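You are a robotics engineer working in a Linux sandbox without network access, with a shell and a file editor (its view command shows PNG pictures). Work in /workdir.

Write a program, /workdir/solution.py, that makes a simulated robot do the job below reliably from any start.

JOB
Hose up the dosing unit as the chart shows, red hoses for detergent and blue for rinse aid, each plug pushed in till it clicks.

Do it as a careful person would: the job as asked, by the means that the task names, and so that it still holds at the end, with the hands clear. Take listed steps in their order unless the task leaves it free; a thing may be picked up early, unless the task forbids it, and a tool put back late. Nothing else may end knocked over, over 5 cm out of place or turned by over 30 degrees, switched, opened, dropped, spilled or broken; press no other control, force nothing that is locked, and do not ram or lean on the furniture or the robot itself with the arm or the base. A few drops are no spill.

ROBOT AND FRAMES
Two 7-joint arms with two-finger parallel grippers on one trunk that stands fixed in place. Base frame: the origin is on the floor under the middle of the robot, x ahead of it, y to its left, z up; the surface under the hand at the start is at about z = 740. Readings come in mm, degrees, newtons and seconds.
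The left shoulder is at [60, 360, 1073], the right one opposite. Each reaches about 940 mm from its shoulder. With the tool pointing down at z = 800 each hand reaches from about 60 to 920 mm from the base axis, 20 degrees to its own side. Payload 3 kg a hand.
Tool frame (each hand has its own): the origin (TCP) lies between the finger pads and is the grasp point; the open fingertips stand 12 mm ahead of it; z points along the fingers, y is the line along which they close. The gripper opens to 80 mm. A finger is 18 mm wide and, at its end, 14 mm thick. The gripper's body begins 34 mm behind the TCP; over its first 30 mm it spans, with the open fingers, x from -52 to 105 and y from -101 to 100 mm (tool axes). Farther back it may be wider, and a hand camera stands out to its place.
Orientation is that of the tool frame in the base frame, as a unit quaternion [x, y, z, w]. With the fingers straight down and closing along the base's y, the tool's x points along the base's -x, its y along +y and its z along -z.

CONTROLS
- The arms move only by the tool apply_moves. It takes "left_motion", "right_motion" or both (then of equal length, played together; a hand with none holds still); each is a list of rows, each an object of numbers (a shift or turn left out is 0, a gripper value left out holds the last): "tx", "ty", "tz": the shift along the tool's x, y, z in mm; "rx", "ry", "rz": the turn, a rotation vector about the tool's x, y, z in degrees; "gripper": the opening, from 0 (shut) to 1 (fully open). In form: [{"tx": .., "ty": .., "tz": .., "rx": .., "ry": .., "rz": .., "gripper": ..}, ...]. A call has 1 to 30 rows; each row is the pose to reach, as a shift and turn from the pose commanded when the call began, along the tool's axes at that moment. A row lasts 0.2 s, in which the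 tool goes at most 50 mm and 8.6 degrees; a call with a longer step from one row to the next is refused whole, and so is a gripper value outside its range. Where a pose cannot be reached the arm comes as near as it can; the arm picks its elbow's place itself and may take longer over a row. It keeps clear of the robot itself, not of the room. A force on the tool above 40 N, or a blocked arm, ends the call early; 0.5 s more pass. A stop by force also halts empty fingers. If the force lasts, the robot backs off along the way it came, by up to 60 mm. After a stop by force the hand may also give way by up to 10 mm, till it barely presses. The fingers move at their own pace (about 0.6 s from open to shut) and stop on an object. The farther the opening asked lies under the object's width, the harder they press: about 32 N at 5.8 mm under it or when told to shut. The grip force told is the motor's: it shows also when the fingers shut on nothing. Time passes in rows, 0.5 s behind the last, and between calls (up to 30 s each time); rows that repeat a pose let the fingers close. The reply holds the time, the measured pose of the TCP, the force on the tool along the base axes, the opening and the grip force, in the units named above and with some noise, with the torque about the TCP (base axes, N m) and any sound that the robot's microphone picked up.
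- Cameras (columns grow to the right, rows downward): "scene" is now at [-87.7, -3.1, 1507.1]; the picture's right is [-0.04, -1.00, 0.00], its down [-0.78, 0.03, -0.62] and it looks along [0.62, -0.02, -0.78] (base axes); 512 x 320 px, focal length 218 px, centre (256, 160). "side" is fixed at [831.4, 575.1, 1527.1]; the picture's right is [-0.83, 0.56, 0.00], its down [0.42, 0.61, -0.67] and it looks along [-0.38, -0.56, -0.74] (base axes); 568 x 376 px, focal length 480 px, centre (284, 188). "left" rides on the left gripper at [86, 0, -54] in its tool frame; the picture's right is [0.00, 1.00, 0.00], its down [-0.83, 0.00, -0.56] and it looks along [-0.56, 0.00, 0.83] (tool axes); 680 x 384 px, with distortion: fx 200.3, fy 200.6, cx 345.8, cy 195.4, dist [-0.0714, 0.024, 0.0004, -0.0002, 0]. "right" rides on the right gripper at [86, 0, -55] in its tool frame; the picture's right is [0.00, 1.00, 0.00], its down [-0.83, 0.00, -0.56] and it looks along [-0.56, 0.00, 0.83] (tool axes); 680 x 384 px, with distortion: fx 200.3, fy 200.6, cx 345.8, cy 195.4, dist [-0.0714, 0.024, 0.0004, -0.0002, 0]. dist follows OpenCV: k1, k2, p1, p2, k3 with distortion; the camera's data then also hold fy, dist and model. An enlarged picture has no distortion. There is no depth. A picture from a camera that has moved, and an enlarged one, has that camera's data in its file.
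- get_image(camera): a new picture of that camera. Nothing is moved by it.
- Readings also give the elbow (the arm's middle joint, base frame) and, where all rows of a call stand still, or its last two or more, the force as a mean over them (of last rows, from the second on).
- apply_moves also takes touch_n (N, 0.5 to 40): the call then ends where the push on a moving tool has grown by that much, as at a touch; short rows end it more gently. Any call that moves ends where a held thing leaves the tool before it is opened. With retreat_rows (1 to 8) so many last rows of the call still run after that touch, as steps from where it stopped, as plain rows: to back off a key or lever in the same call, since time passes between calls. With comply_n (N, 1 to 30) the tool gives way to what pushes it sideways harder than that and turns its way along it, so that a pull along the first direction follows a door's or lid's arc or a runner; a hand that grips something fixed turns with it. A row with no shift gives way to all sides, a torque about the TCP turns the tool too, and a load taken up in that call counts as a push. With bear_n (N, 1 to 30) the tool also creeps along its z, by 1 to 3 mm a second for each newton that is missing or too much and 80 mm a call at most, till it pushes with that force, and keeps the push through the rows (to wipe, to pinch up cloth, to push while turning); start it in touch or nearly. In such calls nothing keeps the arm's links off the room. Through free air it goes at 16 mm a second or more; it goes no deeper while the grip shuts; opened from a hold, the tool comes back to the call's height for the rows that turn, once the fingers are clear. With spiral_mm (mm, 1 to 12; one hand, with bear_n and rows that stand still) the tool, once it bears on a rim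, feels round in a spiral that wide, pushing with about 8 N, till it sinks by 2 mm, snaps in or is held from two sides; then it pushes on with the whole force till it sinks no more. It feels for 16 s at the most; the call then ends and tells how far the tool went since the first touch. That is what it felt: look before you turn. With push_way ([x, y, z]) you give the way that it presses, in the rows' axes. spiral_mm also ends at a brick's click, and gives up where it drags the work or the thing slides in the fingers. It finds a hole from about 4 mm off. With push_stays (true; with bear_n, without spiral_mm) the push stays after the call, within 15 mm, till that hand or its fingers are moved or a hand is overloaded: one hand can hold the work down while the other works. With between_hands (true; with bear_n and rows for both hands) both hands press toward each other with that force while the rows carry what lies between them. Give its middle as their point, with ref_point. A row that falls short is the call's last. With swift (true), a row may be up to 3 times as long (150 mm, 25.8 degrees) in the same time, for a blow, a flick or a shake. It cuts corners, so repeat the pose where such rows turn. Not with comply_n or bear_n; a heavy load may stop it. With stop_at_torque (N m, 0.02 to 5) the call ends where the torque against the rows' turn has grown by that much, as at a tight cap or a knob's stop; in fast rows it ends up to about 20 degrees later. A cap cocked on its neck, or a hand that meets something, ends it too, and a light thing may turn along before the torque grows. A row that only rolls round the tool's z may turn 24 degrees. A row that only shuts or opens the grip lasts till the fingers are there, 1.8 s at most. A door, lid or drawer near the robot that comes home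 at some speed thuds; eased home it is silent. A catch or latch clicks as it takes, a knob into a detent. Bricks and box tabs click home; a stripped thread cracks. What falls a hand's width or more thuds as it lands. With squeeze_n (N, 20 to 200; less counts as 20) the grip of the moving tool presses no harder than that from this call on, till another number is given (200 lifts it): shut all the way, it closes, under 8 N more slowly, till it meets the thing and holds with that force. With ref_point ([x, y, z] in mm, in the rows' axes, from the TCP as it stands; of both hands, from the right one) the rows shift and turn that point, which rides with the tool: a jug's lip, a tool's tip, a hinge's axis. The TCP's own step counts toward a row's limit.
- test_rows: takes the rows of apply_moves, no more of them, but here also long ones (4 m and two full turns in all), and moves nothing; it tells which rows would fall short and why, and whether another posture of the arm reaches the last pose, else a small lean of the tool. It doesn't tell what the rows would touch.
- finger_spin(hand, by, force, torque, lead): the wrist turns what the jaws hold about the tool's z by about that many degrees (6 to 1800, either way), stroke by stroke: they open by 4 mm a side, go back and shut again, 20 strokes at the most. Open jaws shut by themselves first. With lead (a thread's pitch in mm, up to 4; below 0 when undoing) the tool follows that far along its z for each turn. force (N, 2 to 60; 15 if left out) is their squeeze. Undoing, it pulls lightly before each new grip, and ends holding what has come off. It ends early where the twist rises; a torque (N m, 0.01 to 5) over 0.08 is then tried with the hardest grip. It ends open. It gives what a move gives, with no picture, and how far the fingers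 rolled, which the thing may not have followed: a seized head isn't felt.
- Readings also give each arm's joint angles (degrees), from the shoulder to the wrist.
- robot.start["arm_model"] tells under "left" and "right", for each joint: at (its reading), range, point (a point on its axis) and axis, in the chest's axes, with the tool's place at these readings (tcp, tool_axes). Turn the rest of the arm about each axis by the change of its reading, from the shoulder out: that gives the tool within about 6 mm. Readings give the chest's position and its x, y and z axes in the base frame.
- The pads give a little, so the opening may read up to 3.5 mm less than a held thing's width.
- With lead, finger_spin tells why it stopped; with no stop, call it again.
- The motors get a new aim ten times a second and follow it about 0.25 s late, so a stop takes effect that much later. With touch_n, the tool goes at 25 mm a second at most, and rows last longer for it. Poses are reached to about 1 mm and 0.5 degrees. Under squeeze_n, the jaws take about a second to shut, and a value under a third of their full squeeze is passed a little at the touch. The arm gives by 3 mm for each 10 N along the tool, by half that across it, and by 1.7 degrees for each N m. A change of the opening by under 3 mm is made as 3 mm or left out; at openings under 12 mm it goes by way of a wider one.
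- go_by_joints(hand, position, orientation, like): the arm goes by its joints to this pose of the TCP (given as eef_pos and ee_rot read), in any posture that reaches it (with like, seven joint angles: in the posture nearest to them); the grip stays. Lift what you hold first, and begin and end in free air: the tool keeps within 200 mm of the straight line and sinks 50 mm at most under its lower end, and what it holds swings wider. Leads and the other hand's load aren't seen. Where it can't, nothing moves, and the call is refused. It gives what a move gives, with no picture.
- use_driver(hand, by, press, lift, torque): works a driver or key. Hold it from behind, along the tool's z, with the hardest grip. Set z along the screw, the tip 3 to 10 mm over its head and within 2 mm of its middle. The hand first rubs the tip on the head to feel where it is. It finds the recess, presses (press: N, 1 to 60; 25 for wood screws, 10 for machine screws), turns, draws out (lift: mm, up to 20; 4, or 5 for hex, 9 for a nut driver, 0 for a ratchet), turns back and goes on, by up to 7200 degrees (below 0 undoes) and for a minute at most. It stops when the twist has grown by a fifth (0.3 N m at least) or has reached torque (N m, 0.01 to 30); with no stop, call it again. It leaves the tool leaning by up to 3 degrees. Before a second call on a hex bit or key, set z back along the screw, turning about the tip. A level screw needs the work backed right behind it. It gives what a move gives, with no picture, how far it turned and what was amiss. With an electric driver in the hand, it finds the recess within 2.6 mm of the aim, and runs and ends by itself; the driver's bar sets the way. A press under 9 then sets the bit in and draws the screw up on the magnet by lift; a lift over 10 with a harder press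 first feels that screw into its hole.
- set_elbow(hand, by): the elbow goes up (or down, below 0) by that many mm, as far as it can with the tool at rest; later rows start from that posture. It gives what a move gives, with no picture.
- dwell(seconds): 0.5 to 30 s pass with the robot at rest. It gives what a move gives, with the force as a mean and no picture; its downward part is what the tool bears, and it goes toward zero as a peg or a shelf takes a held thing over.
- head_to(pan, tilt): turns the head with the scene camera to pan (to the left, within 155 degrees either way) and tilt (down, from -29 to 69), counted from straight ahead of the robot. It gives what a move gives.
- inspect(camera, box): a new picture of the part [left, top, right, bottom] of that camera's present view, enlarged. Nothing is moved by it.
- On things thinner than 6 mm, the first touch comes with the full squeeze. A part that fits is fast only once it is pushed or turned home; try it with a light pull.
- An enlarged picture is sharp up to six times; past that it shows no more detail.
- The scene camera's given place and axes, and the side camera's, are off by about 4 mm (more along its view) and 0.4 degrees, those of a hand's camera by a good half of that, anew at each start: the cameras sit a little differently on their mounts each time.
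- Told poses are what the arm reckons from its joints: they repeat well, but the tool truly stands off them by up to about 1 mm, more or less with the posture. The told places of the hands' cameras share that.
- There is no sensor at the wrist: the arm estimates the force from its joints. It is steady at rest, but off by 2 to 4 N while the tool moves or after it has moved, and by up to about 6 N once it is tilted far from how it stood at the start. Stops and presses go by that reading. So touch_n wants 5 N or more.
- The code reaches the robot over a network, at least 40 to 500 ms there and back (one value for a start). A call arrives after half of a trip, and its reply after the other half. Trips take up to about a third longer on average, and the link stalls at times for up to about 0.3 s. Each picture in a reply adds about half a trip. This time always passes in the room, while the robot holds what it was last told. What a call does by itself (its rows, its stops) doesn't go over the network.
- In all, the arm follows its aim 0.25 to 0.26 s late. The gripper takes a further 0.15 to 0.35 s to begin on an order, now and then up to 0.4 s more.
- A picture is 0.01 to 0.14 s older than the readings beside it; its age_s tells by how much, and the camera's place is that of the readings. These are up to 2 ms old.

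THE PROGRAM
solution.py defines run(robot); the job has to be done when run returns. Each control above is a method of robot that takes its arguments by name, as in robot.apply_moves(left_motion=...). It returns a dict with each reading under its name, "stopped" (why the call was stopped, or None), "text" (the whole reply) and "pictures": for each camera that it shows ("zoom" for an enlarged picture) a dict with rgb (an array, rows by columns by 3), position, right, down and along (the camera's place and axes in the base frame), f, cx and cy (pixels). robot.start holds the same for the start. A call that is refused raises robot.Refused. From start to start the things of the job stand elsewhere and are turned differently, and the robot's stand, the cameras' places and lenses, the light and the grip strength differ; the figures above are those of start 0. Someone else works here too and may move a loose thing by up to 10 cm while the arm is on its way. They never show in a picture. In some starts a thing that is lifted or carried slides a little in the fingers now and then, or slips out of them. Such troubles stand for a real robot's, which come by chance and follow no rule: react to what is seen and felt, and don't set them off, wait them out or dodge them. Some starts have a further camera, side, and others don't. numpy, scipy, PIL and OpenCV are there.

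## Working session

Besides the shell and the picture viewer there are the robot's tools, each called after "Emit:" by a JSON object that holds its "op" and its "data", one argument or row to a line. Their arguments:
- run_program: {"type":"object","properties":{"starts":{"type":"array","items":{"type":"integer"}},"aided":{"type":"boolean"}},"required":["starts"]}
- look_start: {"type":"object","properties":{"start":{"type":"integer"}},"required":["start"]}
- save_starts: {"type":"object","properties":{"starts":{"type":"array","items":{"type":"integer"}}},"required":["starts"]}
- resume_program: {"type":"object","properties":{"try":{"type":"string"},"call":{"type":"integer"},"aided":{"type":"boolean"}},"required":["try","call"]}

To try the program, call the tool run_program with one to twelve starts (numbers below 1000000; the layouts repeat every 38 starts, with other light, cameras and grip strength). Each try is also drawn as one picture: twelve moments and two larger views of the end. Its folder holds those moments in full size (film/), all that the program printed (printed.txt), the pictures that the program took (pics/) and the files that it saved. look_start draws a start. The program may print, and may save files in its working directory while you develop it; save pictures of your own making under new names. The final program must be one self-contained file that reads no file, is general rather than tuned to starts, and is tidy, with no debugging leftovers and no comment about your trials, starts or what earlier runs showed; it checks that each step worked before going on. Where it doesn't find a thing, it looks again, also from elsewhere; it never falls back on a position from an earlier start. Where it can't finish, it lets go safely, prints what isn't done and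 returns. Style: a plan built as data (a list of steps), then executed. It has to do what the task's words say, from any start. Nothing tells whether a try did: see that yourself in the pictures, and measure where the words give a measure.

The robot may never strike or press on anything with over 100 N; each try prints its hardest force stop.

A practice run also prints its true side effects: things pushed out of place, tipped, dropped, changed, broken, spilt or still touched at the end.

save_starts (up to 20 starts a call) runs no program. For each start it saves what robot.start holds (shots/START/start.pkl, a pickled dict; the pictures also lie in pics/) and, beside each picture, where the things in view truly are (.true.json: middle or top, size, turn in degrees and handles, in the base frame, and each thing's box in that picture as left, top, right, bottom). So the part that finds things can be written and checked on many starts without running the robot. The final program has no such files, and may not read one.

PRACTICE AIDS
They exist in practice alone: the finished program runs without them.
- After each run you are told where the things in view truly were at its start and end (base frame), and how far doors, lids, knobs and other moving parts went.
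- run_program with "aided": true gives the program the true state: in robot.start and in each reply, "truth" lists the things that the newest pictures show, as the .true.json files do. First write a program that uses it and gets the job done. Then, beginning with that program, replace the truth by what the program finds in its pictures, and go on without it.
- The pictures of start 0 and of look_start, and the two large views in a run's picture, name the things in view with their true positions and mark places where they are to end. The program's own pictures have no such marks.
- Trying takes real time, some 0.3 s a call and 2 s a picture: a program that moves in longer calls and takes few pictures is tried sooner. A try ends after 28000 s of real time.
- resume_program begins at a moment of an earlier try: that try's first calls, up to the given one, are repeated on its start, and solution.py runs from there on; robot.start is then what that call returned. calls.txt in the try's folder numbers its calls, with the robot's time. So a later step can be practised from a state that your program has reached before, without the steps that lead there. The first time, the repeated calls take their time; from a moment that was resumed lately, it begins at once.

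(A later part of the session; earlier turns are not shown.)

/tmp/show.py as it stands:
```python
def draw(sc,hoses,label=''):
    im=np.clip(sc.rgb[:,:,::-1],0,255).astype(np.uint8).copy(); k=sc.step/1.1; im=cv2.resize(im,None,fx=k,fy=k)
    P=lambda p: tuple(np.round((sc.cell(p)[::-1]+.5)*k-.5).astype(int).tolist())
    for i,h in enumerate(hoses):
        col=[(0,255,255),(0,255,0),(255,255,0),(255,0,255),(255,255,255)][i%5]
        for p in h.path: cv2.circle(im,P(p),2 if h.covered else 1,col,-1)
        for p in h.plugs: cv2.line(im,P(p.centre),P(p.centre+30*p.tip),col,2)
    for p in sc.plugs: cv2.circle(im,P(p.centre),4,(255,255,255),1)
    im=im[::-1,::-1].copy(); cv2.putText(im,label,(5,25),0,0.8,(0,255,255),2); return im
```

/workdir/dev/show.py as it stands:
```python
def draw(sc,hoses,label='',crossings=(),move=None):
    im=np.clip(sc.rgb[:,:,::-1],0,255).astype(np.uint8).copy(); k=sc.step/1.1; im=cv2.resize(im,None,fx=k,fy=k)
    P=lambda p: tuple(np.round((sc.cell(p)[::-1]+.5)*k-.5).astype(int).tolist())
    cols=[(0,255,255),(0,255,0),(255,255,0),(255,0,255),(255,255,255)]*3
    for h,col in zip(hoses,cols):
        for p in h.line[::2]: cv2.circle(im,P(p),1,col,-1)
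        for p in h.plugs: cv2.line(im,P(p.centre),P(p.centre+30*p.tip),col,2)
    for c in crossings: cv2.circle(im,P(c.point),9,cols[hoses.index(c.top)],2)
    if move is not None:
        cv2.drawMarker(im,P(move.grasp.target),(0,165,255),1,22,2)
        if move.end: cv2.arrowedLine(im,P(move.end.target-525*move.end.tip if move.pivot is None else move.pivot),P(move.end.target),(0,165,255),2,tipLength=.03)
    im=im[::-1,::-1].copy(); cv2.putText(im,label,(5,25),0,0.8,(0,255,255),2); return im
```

```bash
cd /workdir && ls && cat mk.sh && ls src dev && wc -l src/* && cat dev/x5.py
```

```text
__pycache__
dev
mk.sh
pics
runs
shots
solution.py
src
start0
view
#!/bin/bash
cd /workdir; python - <<'P'
import glob
print(end='',file=open('solution.py','w'))
open('solution.py','w').write('\n\n\n'.join(open(f).read().strip('\n') for f in sorted(glob.glob('src/*.py')))+'\n')
P
if [ "$1" != final ]; then (echo; cat dev/show.py dev/hook.py "$@") >> solution.py; fi
python -m py_compile solution.py
dev:
60_job_old.txt
base.py
bn.sh
c1.py
c2.py
cam.py
ch.py
ch2.py
e1.py
e2.py
edges.pkl
el.py
ev.sh
geo.py
h1.py
h2.py
h3.py
h4.py
h5.py
hook.py
hs.py
k1.py
k2.py
k3.py
k4.py
k5.py
k6.py
k7.py
kin.py
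lib.py
m2.py
mj.py
mont.py
new.pkl
old.pkl
ortho.py
p1.py
pm.py
r1.py
r2.py
rb.py
rg.py
rt.py
scan.py
show.py
src_029
st.py
st2.py
st3.py
st4.py
stats.py
sub.py
t1.py
t2.py
t3.py
tr.py
v1.py
v10.py
v2.py
v3.py
v4.py
v5.py
v6.py
v7.pkl
v7.py
v8.py
v9.py
wb.py
wb2.py
x1.py
x2.py
x3.py
x4.py
x5.py
z1.py
z2.py
z3.py

src:
10_arm.py
20_see.py
30_unit.py
40_hose.py
45_grasp.py
46_grip.py
47_table.py
50_rig.py
60_job.py
  115 src/10_arm.py
   54 src/20_see.py
  129 src/30_unit.py
  247 src/40_hose.py
   80 src/45_grasp.py
   38 src/46_grip.py
  155 src/47_table.py
  148 src/50_rig.py
  387 src/60_job.py
 1353 total
_f=[0,0]; _pi=Job.plug_in; _pd=Job.put_down
def _plug(s,*a):
    _f[0]+=1
    if _f[0]==1: raise Trouble('forced')
    return _pi(s,*a)
def _put(s):
    if len(s.held)==2 and _f[1]<3: _f[1]+=1; raise Trouble('forced put')
    return _pd(s)
Job.plug_in=_plug; Job.put_down=_put; _wrap(Job,'release',after=lambda s,r:_side(s,'released'))
```

```bash
cd /workdir && cat src/10_arm.py src/20_see.py src/30_unit.py
```

```text
"""Hoses up the dosing unit: red hoses for detergent, blue ones for rinse aid, each plug pushed in till it clicks.

The hand cameras find the unit and trace the loose hoses on the table. A hose that lies crossed, curled or hemmed in
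is first laid out straight. Both hands then take it by its plugs and push them into the sockets that PLAN names.
"""
import collections
import contextlib
import functools
import itertools
import math

import cv2
import numpy as np
from scipy import ndimage
from scipy.optimize import least_squares
from scipy.spatial import cKDTree
from scipy.spatial.transform import Rotation

HANDS = ("left", "right")
SIDE = {"left": 1, "right": -1}
OTHER = {"left": "right", "right": "left"}
TABLE = 740.0


def vec(*values):
    return np.array(values, float)


X, Y, Z = np.eye(3)


def unit(v):
    return v / np.linalg.norm(v)


def heading(degrees):
    return vec(math.cos(math.radians(degrees)), math.sin(math.radians(degrees)), 0)


def turn(axis, degrees):
    return Rotation.from_rotvec(unit(axis) * degrees, degrees=True).as_matrix()


def grip_frame(tip, up, slant):
    """Tool axes on a plug that points along `tip`; the fingers lean towards the tip by `slant`."""
    up = unit(up - tip * (up @ tip))
    s, c = math.sin(math.radians(slant)), math.cos(math.radians(slant))
    z, x = tip * s - up * c, tip * c + up * s
    return np.column_stack([x, np.cross(z, x), z])


DOWN = grip_frame(-X, Z, 0)


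class Arm:
    """Kinematics of one arm, for many postures at once."""

    def __init__(self, start, hand):
        model = start["arm_model"][hand]
        chest, axes = np.array(start["chest position"]), np.array(start["chest axes"])
        self.home = np.array(model["at"], float)
        self.low, self.high = np.array(model["range"], float).T
        self.points = np.array(model["point"]) @ axes + chest
        self.axes = np.array([unit(a) for a in np.array(model["axis"]) @ axes])
        self.tcp = np.array(model["tcp"]) @ axes + chest
        self.tool = (np.array(model["tool_axes"]) @ axes).T
        self.skew = np.array([np.cross(a, -np.eye(3)) for a in self.axes])

    def wrist(self, place, rot):
        """About where the wrist is at a pose, counted from the shoulder."""
        return place - 210 * rot[:, 2] - self.points[0]

    def unfolded(self, place, rot):
        """The pose, moved ahead as far as it takes to keep the elbow from folding to its limit."""
        ahead, *aside = self.wrist(place, rot)
        return place + max(0, math.sqrt(max(0, 340 ** 2 - math.hypot(*aside) ** 2)) - ahead) * X, rot

    def above(self, place, rot):
        """The pose from which a hand comes down to one on the table."""
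        return self.unfolded(place + 170 * Z, rot)

    def forward(self, q):
        """TCP, tool axes, joint points and joint axes for each row of q."""
        angle = np.radians(np.atleast_2d(q) - self.home)
        rot, shift = np.tile(np.eye(3), (len(angle), 1, 1)), np.zeros((len(angle), 3))
        points, axes = [], []
        for i, k in enumerate(self.skew):
            a = angle[:, i, None, None]
            points.append(rot @ self.points[i] + shift)
            axes.append(rot @ self.axes[i])
            rot = rot @ (np.eye(3) + np.sin(a) * k + (1 - np.cos(a)) * (k @ k))
            shift = points[-1] - rot @ self.points[i]
        return rot @ self.tcp + shift, rot @ self.tool, np.stack(points, 1), np.stack(axes, 1)

    def jacobian(self, q):
        tcp, rot, points, axes = self.forward(q)
        return tcp, rot, np.concatenate([np.cross(axes, tcp[:, None] - points) / 300, axes], 2).transpose(0, 2, 1)

    def inverse(self, place, rot, seeds, rounds=40):
        """Postures near the seeds that reach the pose (rot None: the place alone), and which of them do."""
        q = np.array(seeds, float).reshape(-1, 7)
        for _ in range(rounds):
            tcp, now, jac = self.jacobian(q)
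            error = (place - tcp) / 300
            if rot is None:
                jac = jac[:, :3]
            else:
                error = np.hstack([error, Rotation.from_matrix(rot @ now.transpose(0, 2, 1)).as_rotvec()])
            damped = jac @ jac.transpose(0, 2, 1) + 1e-3 * np.eye(error.shape[1])
            step = (jac.transpose(0, 2, 1) @ np.linalg.solve(damped, error[..., None]))[..., 0]
            step *= 0.5 / np.maximum(0.5, np.abs(step).max(1, keepdims=True))
            q = np.clip(q + np.degrees(step), self.low + 4, self.high - 4)
        return q, np.abs(error).max(1) < 2e-3


class View:
    """An enlarged picture from a hand camera, white-balanced, with that camera's pose."""

    def __init__(self, picture, hand, tool):
        self.hand, self.tool = hand, tool
        self.told = np.array(picture["position"], float), np.array([picture[k] for k in ("right", "down", "along")])
        self.place, self.axes = self.told
        self.focal, self.centre = picture["f"], vec(picture["cx"], picture["cy"])
        self.rgb = picture["rgb"].astype(np.float32)
        # Most of any picture is grey, so the median hue of its well exposed pixels is the camera's cast.
        grey = self.rgb[::3, ::3].reshape(-1, 3)
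        grey = grey[(grey.max(1) > 40) & (grey.max(1) < 240)]
        if len(grey) > 200:
            cast = np.median(grey / grey.mean(1, keepdims=True), axis=0)
            self.rgb = np.minimum(self.rgb / cast, 255 / cast.max())

    def correct(self, mount):
        """Applies the camera's mounting error: a shift (mm) and a turn (degrees) in tool axes."""
        self.place = self.told[0] + self.tool @ mount[:3]
        self.axes = self.told[1] @ Rotation.from_rotvec(self.tool @ mount[3:], degrees=True).as_matrix().T
        return self

    def pixel(self, points):
        local = (points - self.place) @ self.axes.T
        return local[..., :2] / np.maximum(local[..., 2:], 1) * self.focal + self.centre

    def ground(self, pixel, z):
        """The point at height z that a pixel shows."""
        ray = np.append((pixel - self.centre) / self.focal, 1) @ self.axes
        return self.place + ray * (z - self.place[2]) / ray[2]

    def sample(self, grid):
        """The colours seen at a grid of points, and which of the points are in the picture."""
        uv = self.pixel(grid).astype(np.float32)
        inside = ((uv >= 0) & (uv <= vec(*self.rgb.shape[1::-1]) - 1)).all(-1)
        return cv2.remap(self.rgb, uv, None, cv2.INTER_LINEAR, borderMode=cv2.BORDER_REPLICATE), inside


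def excess(rgb, colour):
    """By how much red, or blue, outweighs the other colours in each pixel."""
    r, g, b = np.moveaxis(rgb, -1, 0)
    return r - np.maximum(g, b) if colour == "red" else b - np.maximum(r, (r + g) / 2)


def tint(rgb, colour):
    """How surely each pixel is red, or blue, from 0 to 1."""
    return np.clip((excess(rgb, colour) / (rgb.max(-1) + 20) - 0.15) / 0.25, 0, 1)


def level_grid(low, high, z, step):
    x, y = np.meshgrid(np.arange(low[0], high[0], step), np.arange(low[1], high[1], step), indexing="ij")
    return np.stack([x, y, np.full_like(x, z)], -1)


# The dosing unit's parts. Each has the height of its sockets, their places along its row (to the left), and
# its solid boxes as (x from, x to, y from, y to, top) about the middle of that row.
PARTS = {
    "pump": dict(z=825, sockets={"detergent IN": 90, "detergent OUT": 34, "rinse IN": -34, "rinse OUT": -90},
                 boxes=[(-48, 45, -122, 122, 825), (-57, -40, 33, 93, 815), (-57, -40, -93, -33, 815)]),
    "cans": dict(z=862.5, sockets={"rinse CAN": 40, "detergent CAN": -40},
                 boxes=[(-34, 33, -78, 78, 845), (-24, 12, -58, 58, 863), (-41, 43, -87, 87, 760)]),
    "block": dict(z=785, sockets={"BOILER": 48, "TANK": -48},
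                  boxes=[(-40, 27, -74, 74, 785), (-10, 10, -10, 10, 811), (-6, 6, -6, 6, 823)]),
}
# About the pump's middle: the table's front edge, and the parts tray, the strip with the chart and the side wall.
EDGE, WALL = -300, -580
SURROUNDINGS = [(-275, 100, 422, 700, 825), (85, 200, -350, 450, 1070), (-500, 200, WALL - 100, WALL, 1500)]


def ring_mean(image, inner, outer, step):
    reach = int(outer / step) + 2
    radius = np.hypot(*np.mgrid[-reach:reach + 1, -reach:reach + 1]) * step
    kernel = np.clip(np.minimum(radius - inner, outer - radius) / step + 0.5, 0, 1).astype(np.float32)
    return cv2.filter2D(image, -1, kernel / kernel.sum(), borderType=cv2.BORDER_REPLICATE)


def socket_response(rgb, part, name, step):
    """How much each point of a top view looks like the middle of that empty socket; 1 at best."""
    light = rgb.max(-1)
    if part == "block":
        ring = ring_mean(light, 7.5, 13, step)
        return (2 * ring - ring_mean(light, -1, 7.5, step) - ring_mean(light, 13, 17, step)) / (ring + 20)
    colour = tint(rgb, "red" if name.startswith("detergent") else "blue")
    if part == "cans":
        ring = ring_mean(light, 5, 9, step)
        return 1.5 * ring_mean(colour, 5, 9, step) * (ring - ring_mean(light, -1, 5, step)) / (ring + 20)
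    return ring_mean(colour, 7.5, 12.5, step) - ring_mean(colour, -1, 7.5, step) / 2 - ring_mean(colour, 12.5, 17, step) / 2


class Unit:
    """Where the parts of the dosing unit stand (the middle of each socket row, its turn), and which sockets are plugged."""

    def __init__(self, poses):
        self.poses, self.plugged = poses, set()

    def socket(self, name):
        part = next(p for p in PARTS if name in PARTS[p]["sockets"])
        middle, angle = self.poses[part]
        return middle + PARTS[part]["sockets"][name] * heading(angle + 90)

    def at(self, x, y, z):
        """The point at height z that lies x behind and y to the left of the pump's middle."""
        middle, angle = self.poses["pump"]
        return vec(middle[0], middle[1], z) + x * heading(angle) + y * heading(angle + 90)

    def looks_empty(self, name, views):
        """Whether the pictures show a socket's mouth with no plug's body over it."""
        middle = self.socket(name)
        seen = [view.sample(level_grid(middle - 2.5, middle + 2.6, middle[2], 1)) for view in views]
        return max((np.maximum(tint(rgb, "red"), tint(rgb, "blue")).mean() for rgb, inside in seen if inside.all()), default=1) < 0.6

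    def solids(self):
        """The corners of every box that the hands must keep off, the four upper ones first."""
        for part, (middle, angle) in self.poses.items():
            plugs = [(-12, 12, y - 12, y + 12, middle[2] + 90) for name, y in PARTS[part]["sockets"].items() if name in self.plugged]
            for x0, x1, y0, y1, top in PARTS[part]["boxes"] + plugs + (SURROUNDINGS if part == "pump" else []):
                yield np.array([vec(middle[0], middle[1], z) + x * heading(angle) + y * heading(angle + 90)
                                for z in (top, TABLE) for x, y in ((x0, y0), (x0, y1), (x1, y1), (x1, y0))])


def find_unit(views):
    """A first place for each part, from the pattern of its sockets; None if a part is not seen."""
    step, poses = 1.5, {}
    low, high, angles = vec(350, -600), vec(850, 600), np.arange(-12, 12.1, 1.5)
    for part, shape in PARTS.items():
        grid = level_grid(low, high, shape["z"], step)
        seen = [view.sample(grid) for view in views]
        maps = {name: np.max([socket_response(rgb, part, name, step) * inside for rgb, inside in seen], 0)
                for name in shape["sockets"]}
        best = (0.3, None, None)
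        for angle in angles:
            score = np.mean([ndimage.shift(ndimage.maximum_filter(maps[name], 3), -along * heading(angle + 90)[:2] / step, order=0)
                             for name, along in shape["sockets"].items()], 0)
            if score.max() > best[0]:
                best = (score.max(), grid.reshape(-1, 3)[score.argmax()], angle)
        if best[1] is None:
            return None
        poses[part] = best[1:]
        if part == "pump":
            low, high, angles = best[1] - vec(70, 500, 0), best[1] + vec(70, 500, 0), [best[2]]
    return Unit(poses)


def spot_socket(view, part, name, near):
    """The pixel at which a view shows an empty socket close to the given point, or None."""
    step = 0.4
    grid = level_grid(near - 28, near + 28, near[2], step)
    rgb, inside = view.sample(grid)
    if not inside[25:-25, 25:-25].all():
        return None
    response = socket_response(rgb, part, name, step)[42:-42, 42:-42]
    if response.max() < 0.5:
        return None
    peak = np.maximum(response - 0.93 * response.max(), 0)
    return view.pixel((grid[42:-42, 42:-42] * peak[..., None]).sum((0, 1)) / peak.sum())


def calibrate(views, unit_guess):
    """Fits the parts' places and both cameras' mounting errors to all sightings of the sockets."""
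    sightings = [(view, part, name, pixel) for view in views for part in PARTS for name in PARTS[part]["sockets"]
                 if (pixel := spot_socket(view, part, name, unit_guess.socket(name))) is not None]
    if any(sum(s[1] == part for s in sightings) < 2 for part in PARTS):
        return None

    def unpack(x):
        moves = x[12:].reshape(-1, 4)
        poses = {part: (unit_guess.poses[part][0] + move[:3], unit_guess.poses["pump"][1] + move[3])
                 for part, move in zip(PARTS, moves)}
        return Unit(poses), dict(zip(HANDS, x[:12].reshape(2, 6))), moves

    def misfit(x):
        fitted, mounts, moves = unpack(x)
        for view in views:
            view.correct(mounts[view.hand])
        errors = [(view.ground(pixel, fitted.socket(name)[2]) - fitted.socket(name))[:2] / 0.4
                  for view, _, name, pixel in sightings]
        priors = [mount / vec(2, 2, 2, 0.25, 0.25, 0.25) for mount in mounts.values()]
        return np.concatenate(errors + priors + [moves[:, 2] / 0.7, moves[:, 3] - moves[0, 3]])

    fit = least_squares(misfit, np.zeros(12 + 4 * len(PARTS)), loss="soft_l1", f_scale=2)
    return unpack(fit.x)[:2]
```

```bash
cd /workdir && cat src/40_hose.py src/45_grasp.py src/46_grip.py
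```

```text
COLOURS = ("red", "blue")
HOSE_LENGTH = 480
PLUG_Z, HOSE_Z = TABLE + 8.5, TABLE + 3
COLLAR_END, NOSE_END = 24, 26
STRIDE = 8


class Plug:
    """A plug that lies on the table: the middle of its body, and the way its nose points."""

    def __init__(self, colour, x, y, angle):
        self.colour, self.centre, self.angle = colour, vec(x, y, PLUG_Z), angle
        self.tip, self.across = heading(angle), heading(angle + 90)

    def outline(self, points, eye):
        """Signed distance of points from the body's outline as it is seen from `eye`."""
        ray = (self.centre - eye) / (self.centre[2] - eye[2])
        offset = points - self.centre
        offset = (offset - offset[..., 2:] * ray)[..., :2]
        edges = np.array([21 * self.tip[:2], 12 * self.across[:2], 12 * ray[:2] + 1e-6])
        normals = edges[:, ::-1] * (1, -1) / np.linalg.norm(edges, axis=1, keepdims=True)
        return (np.abs(offset @ normals.T) - np.abs(normals @ edges.T).sum(1) / 2).max(-1) - 2.5


class Hose:
    """A traced hose: its plugs that were found, and its line from the first of them, in even strides."""

    def __init__(self, plugs, path):
        self.colour, self.plugs = plugs[0].colour, plugs
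        points = np.vstack([plugs[0].centre, path] + [plug.centre for plug in plugs[1:]])
        self.line = resample(points * (1, 1, 0) + (0, 0, HOSE_Z), STRIDE)
        noses = [(plug.centre + NOSE_END * plug.tip) * (1, 1, 0) + (0, 0, HOSE_Z) for plug in plugs]
        self.whole = np.vstack([noses[0], self.line] + noses[1:])

    def distance(self, points):
        """How far points are from the hose, as seen from above."""
        return cKDTree(resample(self.whole, 1)[:, :2]).query(points[..., :2])[0]

    def ends(self):
        return zip(self.plugs, (self.line, self.line[::-1]))


class Scene:
    """A top view of the table made from hand-camera pictures, with the plugs that lie on it."""

    def __init__(self, views, dosing, low, high, step):
        self.views, self.dosing, self.step = views, dosing, step
        self.grid = level_grid(low, high, TABLE + 4, step)
        self.rgb = np.zeros(self.grid.shape, np.float32)
        nearest = np.full(self.grid.shape[:2], np.inf)
        for view in views:
            rgb, inside = view.sample(self.grid)
            distance = np.where(inside & ~self.hidden_from(view), np.linalg.norm(self.grid - view.place, axis=2), np.inf)
            self.rgb[distance < nearest] = rgb[distance < nearest]
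            nearest = np.minimum(nearest, distance)
        self.unseen = np.isinf(nearest)
        self.fixed = np.full(self.unseen.shape, TABLE, np.float32)
        for corners in sorted(dosing.solids(), key=lambda corners: corners[0, 2]):
            self.fill(self.fixed, corners, corners[0, 2] + 4)
        self.fixed = ndimage.maximum_filter(self.fixed, 2 * round(4 / step) + 1)
        self.tints = {colour: tint(self.rgb, colour) for colour in COLOURS}
        self.plugs = [plug for colour in COLOURS for plug in self.find_plugs(colour)]

    def cell(self, points):
        return (points[..., :2] - self.grid[0, 0, :2]) / self.step

    def read(self, image, points, order=1):
        return ndimage.map_coordinates(image, np.moveaxis(self.cell(points), -1, 0), order=order, mode="nearest")

    def fill(self, image, points, value):
        outline = cv2.convexHull(np.round(self.cell(points)[:, ::-1]).astype(np.int32))
        return cv2.fillConvexPoly(image, outline, value)

    def hidden_from(self, view):
        mask = np.zeros(self.grid.shape[:2], np.uint8)
        for corners in self.dosing.solids():
            rays = corners - view.place
            depth = np.maximum(-rays[:, 2:], 20)
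            self.fill(mask, view.place + rays * (view.place[2] - TABLE - 4) / depth, 1)
        return ndimage.binary_dilation(mask, iterations=round(1.5 / self.step))

    def nearest_view(self, point):
        return min(self.views, key=lambda view: np.linalg.norm(view.place - point))

    def find_plugs(self, colour):
        mask = ndimage.binary_closing(self.tints[colour] > 0.5)
        depth = ndimage.gaussian_filter(ndimage.distance_transform_edt(mask) * self.step, 2 / self.step)
        peaks = (depth == ndimage.maximum_filter(depth, round(12 / self.step))) & (depth > 5)
        plugs = []
        for score, plug in sorted((self.fit_plug(colour, p) for p in self.grid[peaks][:40]), key=lambda f: -f[0]):
            if score > 0.62 and all(np.linalg.norm(plug.centre - other.centre) > 14 for other in plugs):
                plugs.append(plug)
        return plugs

    def fit_plug(self, colour, near):
        """The plug that best explains the coloured patch at a point, and how well, from 0 to 1."""
        view = self.nearest_view(near)
        grid = level_grid(near - 44, near + 44, PLUG_Z, max(0.7, self.step * 0.7))
        rgb = view.sample(grid)[0]
        shade, light = tint(rgb, colour), rgb.min(-1)

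        def patch(plug, image, along, across):
            points = plug.centre + np.reshape(along, (-1, 1, 1)) * plug.tip + np.reshape(across, (-1, 1)) * plug.across
            return ndimage.map_coordinates(image, np.moveaxis((points - grid[0, 0])[..., :2], -1, 0) / (grid[1, 0, 0] - grid[0, 0, 0]), order=1)

        def likeness(plug):
            body = patch(plug, shade, [-10, -5, 0, 5, 10], [-6, 0, 6]).mean()
            collar = 1 - patch(plug, shade, [-21, -19], [-2, 2]).mean()
            white = np.clip(patch(plug, light, [-21, -19], [-2, 2]).mean() / (patch(plug, light, [-5, 5], [-5, 5]).mean() + 15) - 1, 0, 1)
            hose = patch(plug, shade, [-29, -33, -37], [-3, 0, 3]).max(1).mean()
            nose = 1 - patch(plug, shade, [19, 22, 25], [0]).mean()
            return body * (0.35 * collar + 0.2 * white + 0.3 * hose + 0.15 * nose)

        def misfit(x):
            return np.clip(0.5 - Plug(colour, *x).outline(grid[window], view.place) / 3, 0, 1) - shade[window]

        start = view.ground(view.pixel(near), PLUG_Z)
        window = np.linalg.norm(grid - start, axis=2) < 24
        angle = max(range(0, 360, 10), key=lambda a: likeness(Plug(colour, start[0], start[1], a)))
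        fit = least_squares(misfit, [start[0], start[1], angle], x_scale=[1, 1, 5], max_nfev=15)
        plug = Plug(colour, *fit.x)
        return likeness(plug), plug

    def evidence(self, colour, traced):
        """How much each point speaks for a further hose of a colour; it may run hidden under another, or out of sight."""
        covered = np.maximum(sum(self.tints.values()) - self.tints[colour], self.unseen)
        evidence = np.maximum(np.minimum(ndimage.gaussian_filter(self.tints[colour], 2 / self.step), 0.9), 0.25 * covered)
        for hose in traced:
            taken = self.tints[colour] > 0
            taken[taken] = hose.distance(self.grid[taken]) < 3.5
            evidence[taken] = 0.7
        return evidence

    def trace(self, plug, evidence):
        """Follows the hose from a plug by beam search: the possible paths, and their scores, step by step."""
        paths = (plug.centre - COLLAR_END * plug.tip)[None, None] * (1, 1, 0) + (0, 0, HOSE_Z)
        angles, scores, stages = np.radians([plug.angle + 180]), np.zeros(1), []
        bends = np.radians(np.arange(-21, 22, 7))
        for _ in range(round((HOSE_LENGTH + 30) / STRIDE)):
            parent = np.repeat(np.arange(len(paths)), len(bends))
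            angles = (angles[:, None] + bends).ravel()
            stride = STRIDE * np.column_stack([np.cos(angles), np.sin(angles), 0 * angles])
            ends = paths[parent, -1] + stride
            scores = (scores[:, None] - 4.5 * bends ** 2).ravel() + (self.read(evidence, ends) + self.read(evidence, ends - stride / 2)) / 2
            order = np.argsort(-scores)
            cells = np.column_stack([ends[:, :2] / 3, angles / 0.2]).round().astype(np.int64) @ (10 ** 8, 10 ** 4, 1)
            keep = order[np.sort(np.unique(cells[order], return_index=True)[1])[:500]]
            paths = np.concatenate([paths[parent[keep]], ends[keep, None]], 1)
            angles, scores = angles[keep], scores[keep]
            stages.append((paths, scores))
        return stages

    def pair_up(self, plugs, traced=()):
        """The hoses that best explain plugs of one colour, after their merit; a plug with no mate gives a hose with one plug."""
        evidence = self.evidence(plugs[0].colour, traced) if plugs else None
        traces, singles = {plug: self.trace(plug, evidence) for plug in plugs}, []
        for plug, stages in traces.items():
            path = stages[-5][0][0]
            seen = np.cumsum(self.read(self.tints[plug.colour], path) - 0.5)
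            if all(hose.distance(plug.centre) > 10 for hose in traced):
                singles.append(Hose([plug], path[:max(2, seen.argmax() + 1)]))
        choices = [(0, singles)]
        for one, other in itertools.combinations(plugs, 2):
            merit, hose = max(link(one, other, traces[one]), link(other, one, traces[other]), key=lambda found: found[0])
            if merit > 0.45:
                further, hoses = self.pair_up([plug for plug in plugs if plug not in hose.plugs], (*traced, hose))
                choices.append((merit + further, [hose] + hoses))
        return max(choices, key=lambda choice: choice[0])

    def centred(self, hose):
        """The hose with its line drawn onto the middle of its colour, so that two lines meet where two hoses look like one."""
        line = hose.line
        for _ in range(2):
            offsets = np.linspace(-4, 4, 9)[:, None, None] * np.cross(Z, np.gradient(line, axis=0)) / STRIDE
            weights = self.read(self.tints[hose.colour], line + offsets)[..., None] + 0.05
            line = line + (offsets * weights).sum(0) / weights.sum(0)
        return Hose(hose.plugs, line[3:len(line) - 3 * (len(hose.plugs) - 1)])

    def find_hoses(self):
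        by_colour = [[plug for plug in self.plugs if plug.colour == colour] for colour in COLOURS]
        return [self.centred(hose) for plugs in by_colour for hose in self.pair_up(plugs)[1]]

    def dimming(self, hose, point):
        """How much of its colour a hose loses about a point, as it does where it passes under another."""
        line = resample(hose.whole, 1)
        across = np.cross(Z, np.gradient(line, axis=0))
        strength = ndimage.gaussian_filter(excess(self.rgb, hose.colour), 0.5 / self.step)
        strength = np.max([self.read(strength, line + k * across) for k in (-1.5, 0, 1.5)], 0)
        distance = np.linalg.norm((line - point)[:, :2], axis=1)
        bare = np.any([abs(np.linalg.norm((line - plug.centre)[:, :2], axis=1) - 19) < 9 for plug in hose.plugs], 0)
        loss = np.where(bare, 0.35 * bare[distance.argmin()], 1 - strength / max(np.median(strength[~bare & (distance < 40)]), 1))
        return loss[distance < 14].max()

    def relief(self, hoses, without):
        """The height of the hoses and plugs on the table, leaving out a plug or a whole hose."""
        lying = np.maximum(*self.tints.values()) > 0.5
        gone = without.plugs if isinstance(without, Hose) else [without]
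        for plug in gone:
            lying[lying] = plug.outline(self.grid[lying], self.nearest_view(plug.centre).place) > 1.5 + self.step
        if isinstance(without, Hose):
            lying[lying] = without.distance(self.grid[lying]) > 5.5
        heights = np.where(ndimage.binary_opening(lying), TABLE + 6, TABLE).astype(np.float32)
        others = [np.round(self.cell(hose.line)[:, ::-1]).astype(np.int32) for hose in hoses if gone[0] not in hose.plugs]
        cv2.polylines(heights, others, False, TABLE + 6, round(4.5 / self.step))
        for plug in self.plugs:
            if plug not in gone:
                for half_length, half_width, top in ((NOSE_END, 5, 14), (13, 9, 17)):
                    corners = [plug.centre + a * half_length * plug.tip + b * half_width * plug.across for a in (1, -1) for b in (1, -1)]
                    self.fill(heights, np.array(corners), TABLE + top)
        return np.maximum(heights, self.fixed)


def link(plug, mate, stages):
    """The best of the paths traced from a plug that ends at its mate after a hose's length, as (merit, hose)."""
    found = []
    for paths, scores in stages[-8:]:
        miss = np.linalg.norm((paths[:, -1] - mate.centre + COLLAR_END * mate.tip)[:, :2], axis=1)
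        along = (paths[:, -1] - paths[:, -2]) @ mate.tip / STRIDE
        steps = paths.shape[1] - 1
        merit = scores / steps - np.maximum(miss - 4, 0) / 40 - (1 - along) / 2 - abs(STRIDE * steps - HOSE_LENGTH) / 200
        found.append((merit.max(), paths[merit.argmax()]))
    merit, path = max(found, key=lambda one: one[0])
    return merit, Hose([plug, mate], path)


def meetings(one, other):
    """The points at which two hoses cross or lie on each other, each with the length that they share."""
    line = resample(one.whole, 1)
    distance = other.distance(line)
    stretches, count = ndimage.label(distance < 2.5)
    shared = [np.flatnonzero(stretches == label + 1) for label in range(count)]
    return [(line[indices[distance[indices].argmin()]], len(indices)) for indices in shared]


def cuts(start, end, path):
    """The points of a path just before it crosses the straight piece between two points."""
    way = unit((end - start) * (1, 1, 0))
    along, across = (path - start) @ way, (path - start) @ np.cross(Z, way)
    return [path[i] for i in np.flatnonzero(across[1:] * across[:-1] < 0)
            if 0 < along[i] + (along[i + 1] - along[i]) * across[i] / (across[i] - across[i + 1]) < (end - start) @ way]


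def resample(path, spacing):
    run = np.append(0, np.cumsum(np.linalg.norm(np.diff(path, axis=0), axis=1)))
    return np.column_stack([np.interp(np.arange(0, run[-1] + 1e-6, spacing), run, axis) for axis in path.T])


# The mounting grasp: the fingers lean along the plug, so that the hand stays in front of the unit when the nose
# points down. The TCP lies behind the plug's middle and above its axis.
SLANT, BEHIND, ABOVE = 43, 10, 8
PLUG_WIDTH, HOSE_WIDTH = 17, 6


@functools.cache
def box_points(low, high, spacing):
    points = np.stack(np.meshgrid(*[np.linspace(a, b, math.ceil((b - a) / spacing) + 1) for a, b in zip(low, high)]), -1).reshape(-1, 3)
    return points[((points == low) | (points == high)).any(1)]


@functools.cache
def hand_points(opening):
    """Points on the fingers, knuckles, palm, camera and wrist, in tool axes."""
    half = opening / 2
    return np.vstack([box_points((-9, -half - 14, -10), (9, half + 14, 12), 2), box_points((-11, -half - 35, -37), (11, half + 35, -22), 6)]
                     + [box_points(*box, 9) for box in (((-20, -95, -46), (20, 95, -37)), ((-25, -101, -104), (25, 101, -46)),
                                                        ((-52, -14, -82), (-28, 14, -41)), ((72, -14, -82), (108, 14, -45)),
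                                                        ((-55, -55, -210), (55, 55, -104)))])


class Touchdown:
    """A pose of a hand on the table, at a hose or plug of some colour and width that lies at `target`.

    The fingers are `looking` wide for the close look and `opening` wide to come down; they may stop `leeway` too high.
    """

    def fits(self, scene, relief):
        """Whether the hand can come down without touching anything else."""
        points = hand_points(self.opening) @ self.rot.T + self.place
        return (points[:, 2] > scene.read(relief, points, order=0)).all()


class Grasp(Touchdown):
    """A way to take a plug or a hose; `tip` points to the hose's end, and its plug lies `beyond` the target."""

    leeway, looking = 2, 80

    def __init__(self, colour, target, tip, width, slant=0, roll=0, facing=1, behind=0, rise=0, beyond=0):
        self.colour, self.width, self.beyond, self.style = colour, width, beyond, (slant, roll, facing, behind, rise, beyond)
        self.target, self.tip, self.opening, self.facing = target, tip, width + 12, facing
        self.rot = turn(tip, roll) @ grip_frame(facing * tip, Z, facing * slant)
        lowest = 12 * self.rot[2, 2] - 9 * abs(self.rot[2, 0]) - (self.opening / 2 + 14) * abs(self.rot[2, 1])
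        height = TABLE + rise + (1.5 if width == PLUG_WIDTH else 0.7) - lowest
        self.place = target - behind * tip + (height - target[2]) * (turn(tip, roll) @ Z) / math.cos(math.radians(roll))

    def moved(self, target, tip):
        return Grasp(self.colour, vec(target[0], target[1], self.target[2]), tip, self.width, *self.style)


class Rake(Touchdown):
    """A way to set the shut fingers down behind a hose that lies too close to the unit to be taken."""

    width, opening, leeway, looking = HOSE_WIDTH, 0, 6, 0

    def __init__(self, colour, target, tip, lean, yaw):
        self.colour, self.target, self.tip, self.style = colour, target, tip, (lean, yaw)
        self.rot = turn(Z, yaw) @ turn(Y, -lean) @ DOWN
        self.place = vec(target[0] + 4 + 14 * abs(self.rot[0, 1]), target[1], TABLE + 1) - self.rot @ vec(9, 0, 12)

    def moved(self, target, tip):
        return Rake(self.colour, np.minimum(target, self.target + (2, np.inf, 0)), tip, *self.style)


def mounting_grasp(plug):
    return Grasp(plug.colour, plug.centre, plug.tip, PLUG_WIDTH, SLANT, behind=BEHIND)


def carrying_grasps(plug, line):
    """The ways to take a hose at or near one of its plugs, as (cost, grasp), the surest first."""
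    ways = []
    for slant, roll, facing, rise in itertools.product((0, 20, -20, 40), (0, 12, -12), (1, -1), (0, 6)):
        grasp = Grasp(plug.colour, plug.centre, plug.tip, PLUG_WIDTH, slant, roll, facing, rise=rise)
        if grasp.place[2] < PLUG_Z + 15:
            ways.append((abs(slant) / 400 + abs(roll) / 80 + (facing < 0) / 3 + rise / 30, grasp))
    for i, slant, facing in itertools.product(range(6, min(len(line) - 2, 33)), (0, 20, -20), (1, -1)):
        grasp = Grasp(plug.colour, line[i], unit(line[i - 2] - line[i + 2]), HOSE_WIDTH, slant, 0, facing, beyond=STRIDE * i)
        ways.append((0.5 + max(0, i - 8) + i / 50 + abs(slant) / 400 + (facing < 0) / 3, grasp))
    return sorted(ways, key=lambda way: way[0])
# A plug's outline from the side, as (towards the nose + 1j * up): its collar's end, and its body's rear and front.
FILLET = 2.75 * np.exp(1j * np.radians(np.arange(0, 91, 10)))
COLLAR_RIM = np.array([-23.2 + 4.35j, -23.2 + 3j])
BODY_REAR = -10.4 + 5.75j + 1j * FILLET
BODY_FRONT = np.append(11.7 + 5.75j + FILLET, 14.45 + 3.9j)
GRIP_BOX = [265, 195, 425, 335]
USUAL_GRIP = vec(SLANT, BEHIND, ABOVE)


def measure_grip(view, place, colour):
    """How the fingers truly hold a plug, as (slant, behind, above); None if it is not seen between them.

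    The edges of hose, collar and body lie at different depths, so their places in the picture tell the plug's pitch.
    """
    tip, across, up = grip_frame(X, Z, SLANT) @ view.tool.T
    middle, run = place + BEHIND * tip - ABOVE * up, np.arange(-40, 36, 0.1)
    strip = middle + 8.5 * up + run[:, None] * tip + np.linspace(-1.5, 1.5, 13)[:, None, None] * across
    rgb = view.sample(strip)[0].mean(0)
    coloured = ndimage.median_filter(excess(rgb, colour) / (rgb.max(1) + 8), 15) > 0.22
    changes = np.flatnonzero(np.diff(coloured)[10:-10]) + 10
    front = np.searchsorted(run[changes], 0)
    if not coloured[400] or not 2 <= front < len(changes):
        return None
    edges = []
    for i in changes[front - 2:front + 1]:
        pale = rgb[i - 10:i + 11].min(1)
        before, after = pale[:3].mean(), pale[-3:].mean()
        edges.append(run[i - 10] - 0.05 + 0.1 * np.clip((after - pale) / (after - before + 1e-6), 0, 1).sum())
    eye = complex((view.place - middle) @ tip, (view.place - middle) @ up)

    def misfit(grip):
        def seen(outline):
            rays = (outline + complex(grip[1], -grip[2])) * np.exp(1j * math.radians(SLANT - grip[0])) + complex(-BEHIND, ABOVE) - eye
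            return eye.real + rays.real * (8.5 - eye.imag) / rays.imag
        errors = vec(seen(COLLAR_RIM).min(), seen(BODY_REAR).min(), seen(BODY_FRONT).max()) - edges
        return np.append(errors / 0.1, (grip - USUAL_GRIP) / vec(30, 5, 2))

    return least_squares(misfit, USUAL_GRIP).x
```

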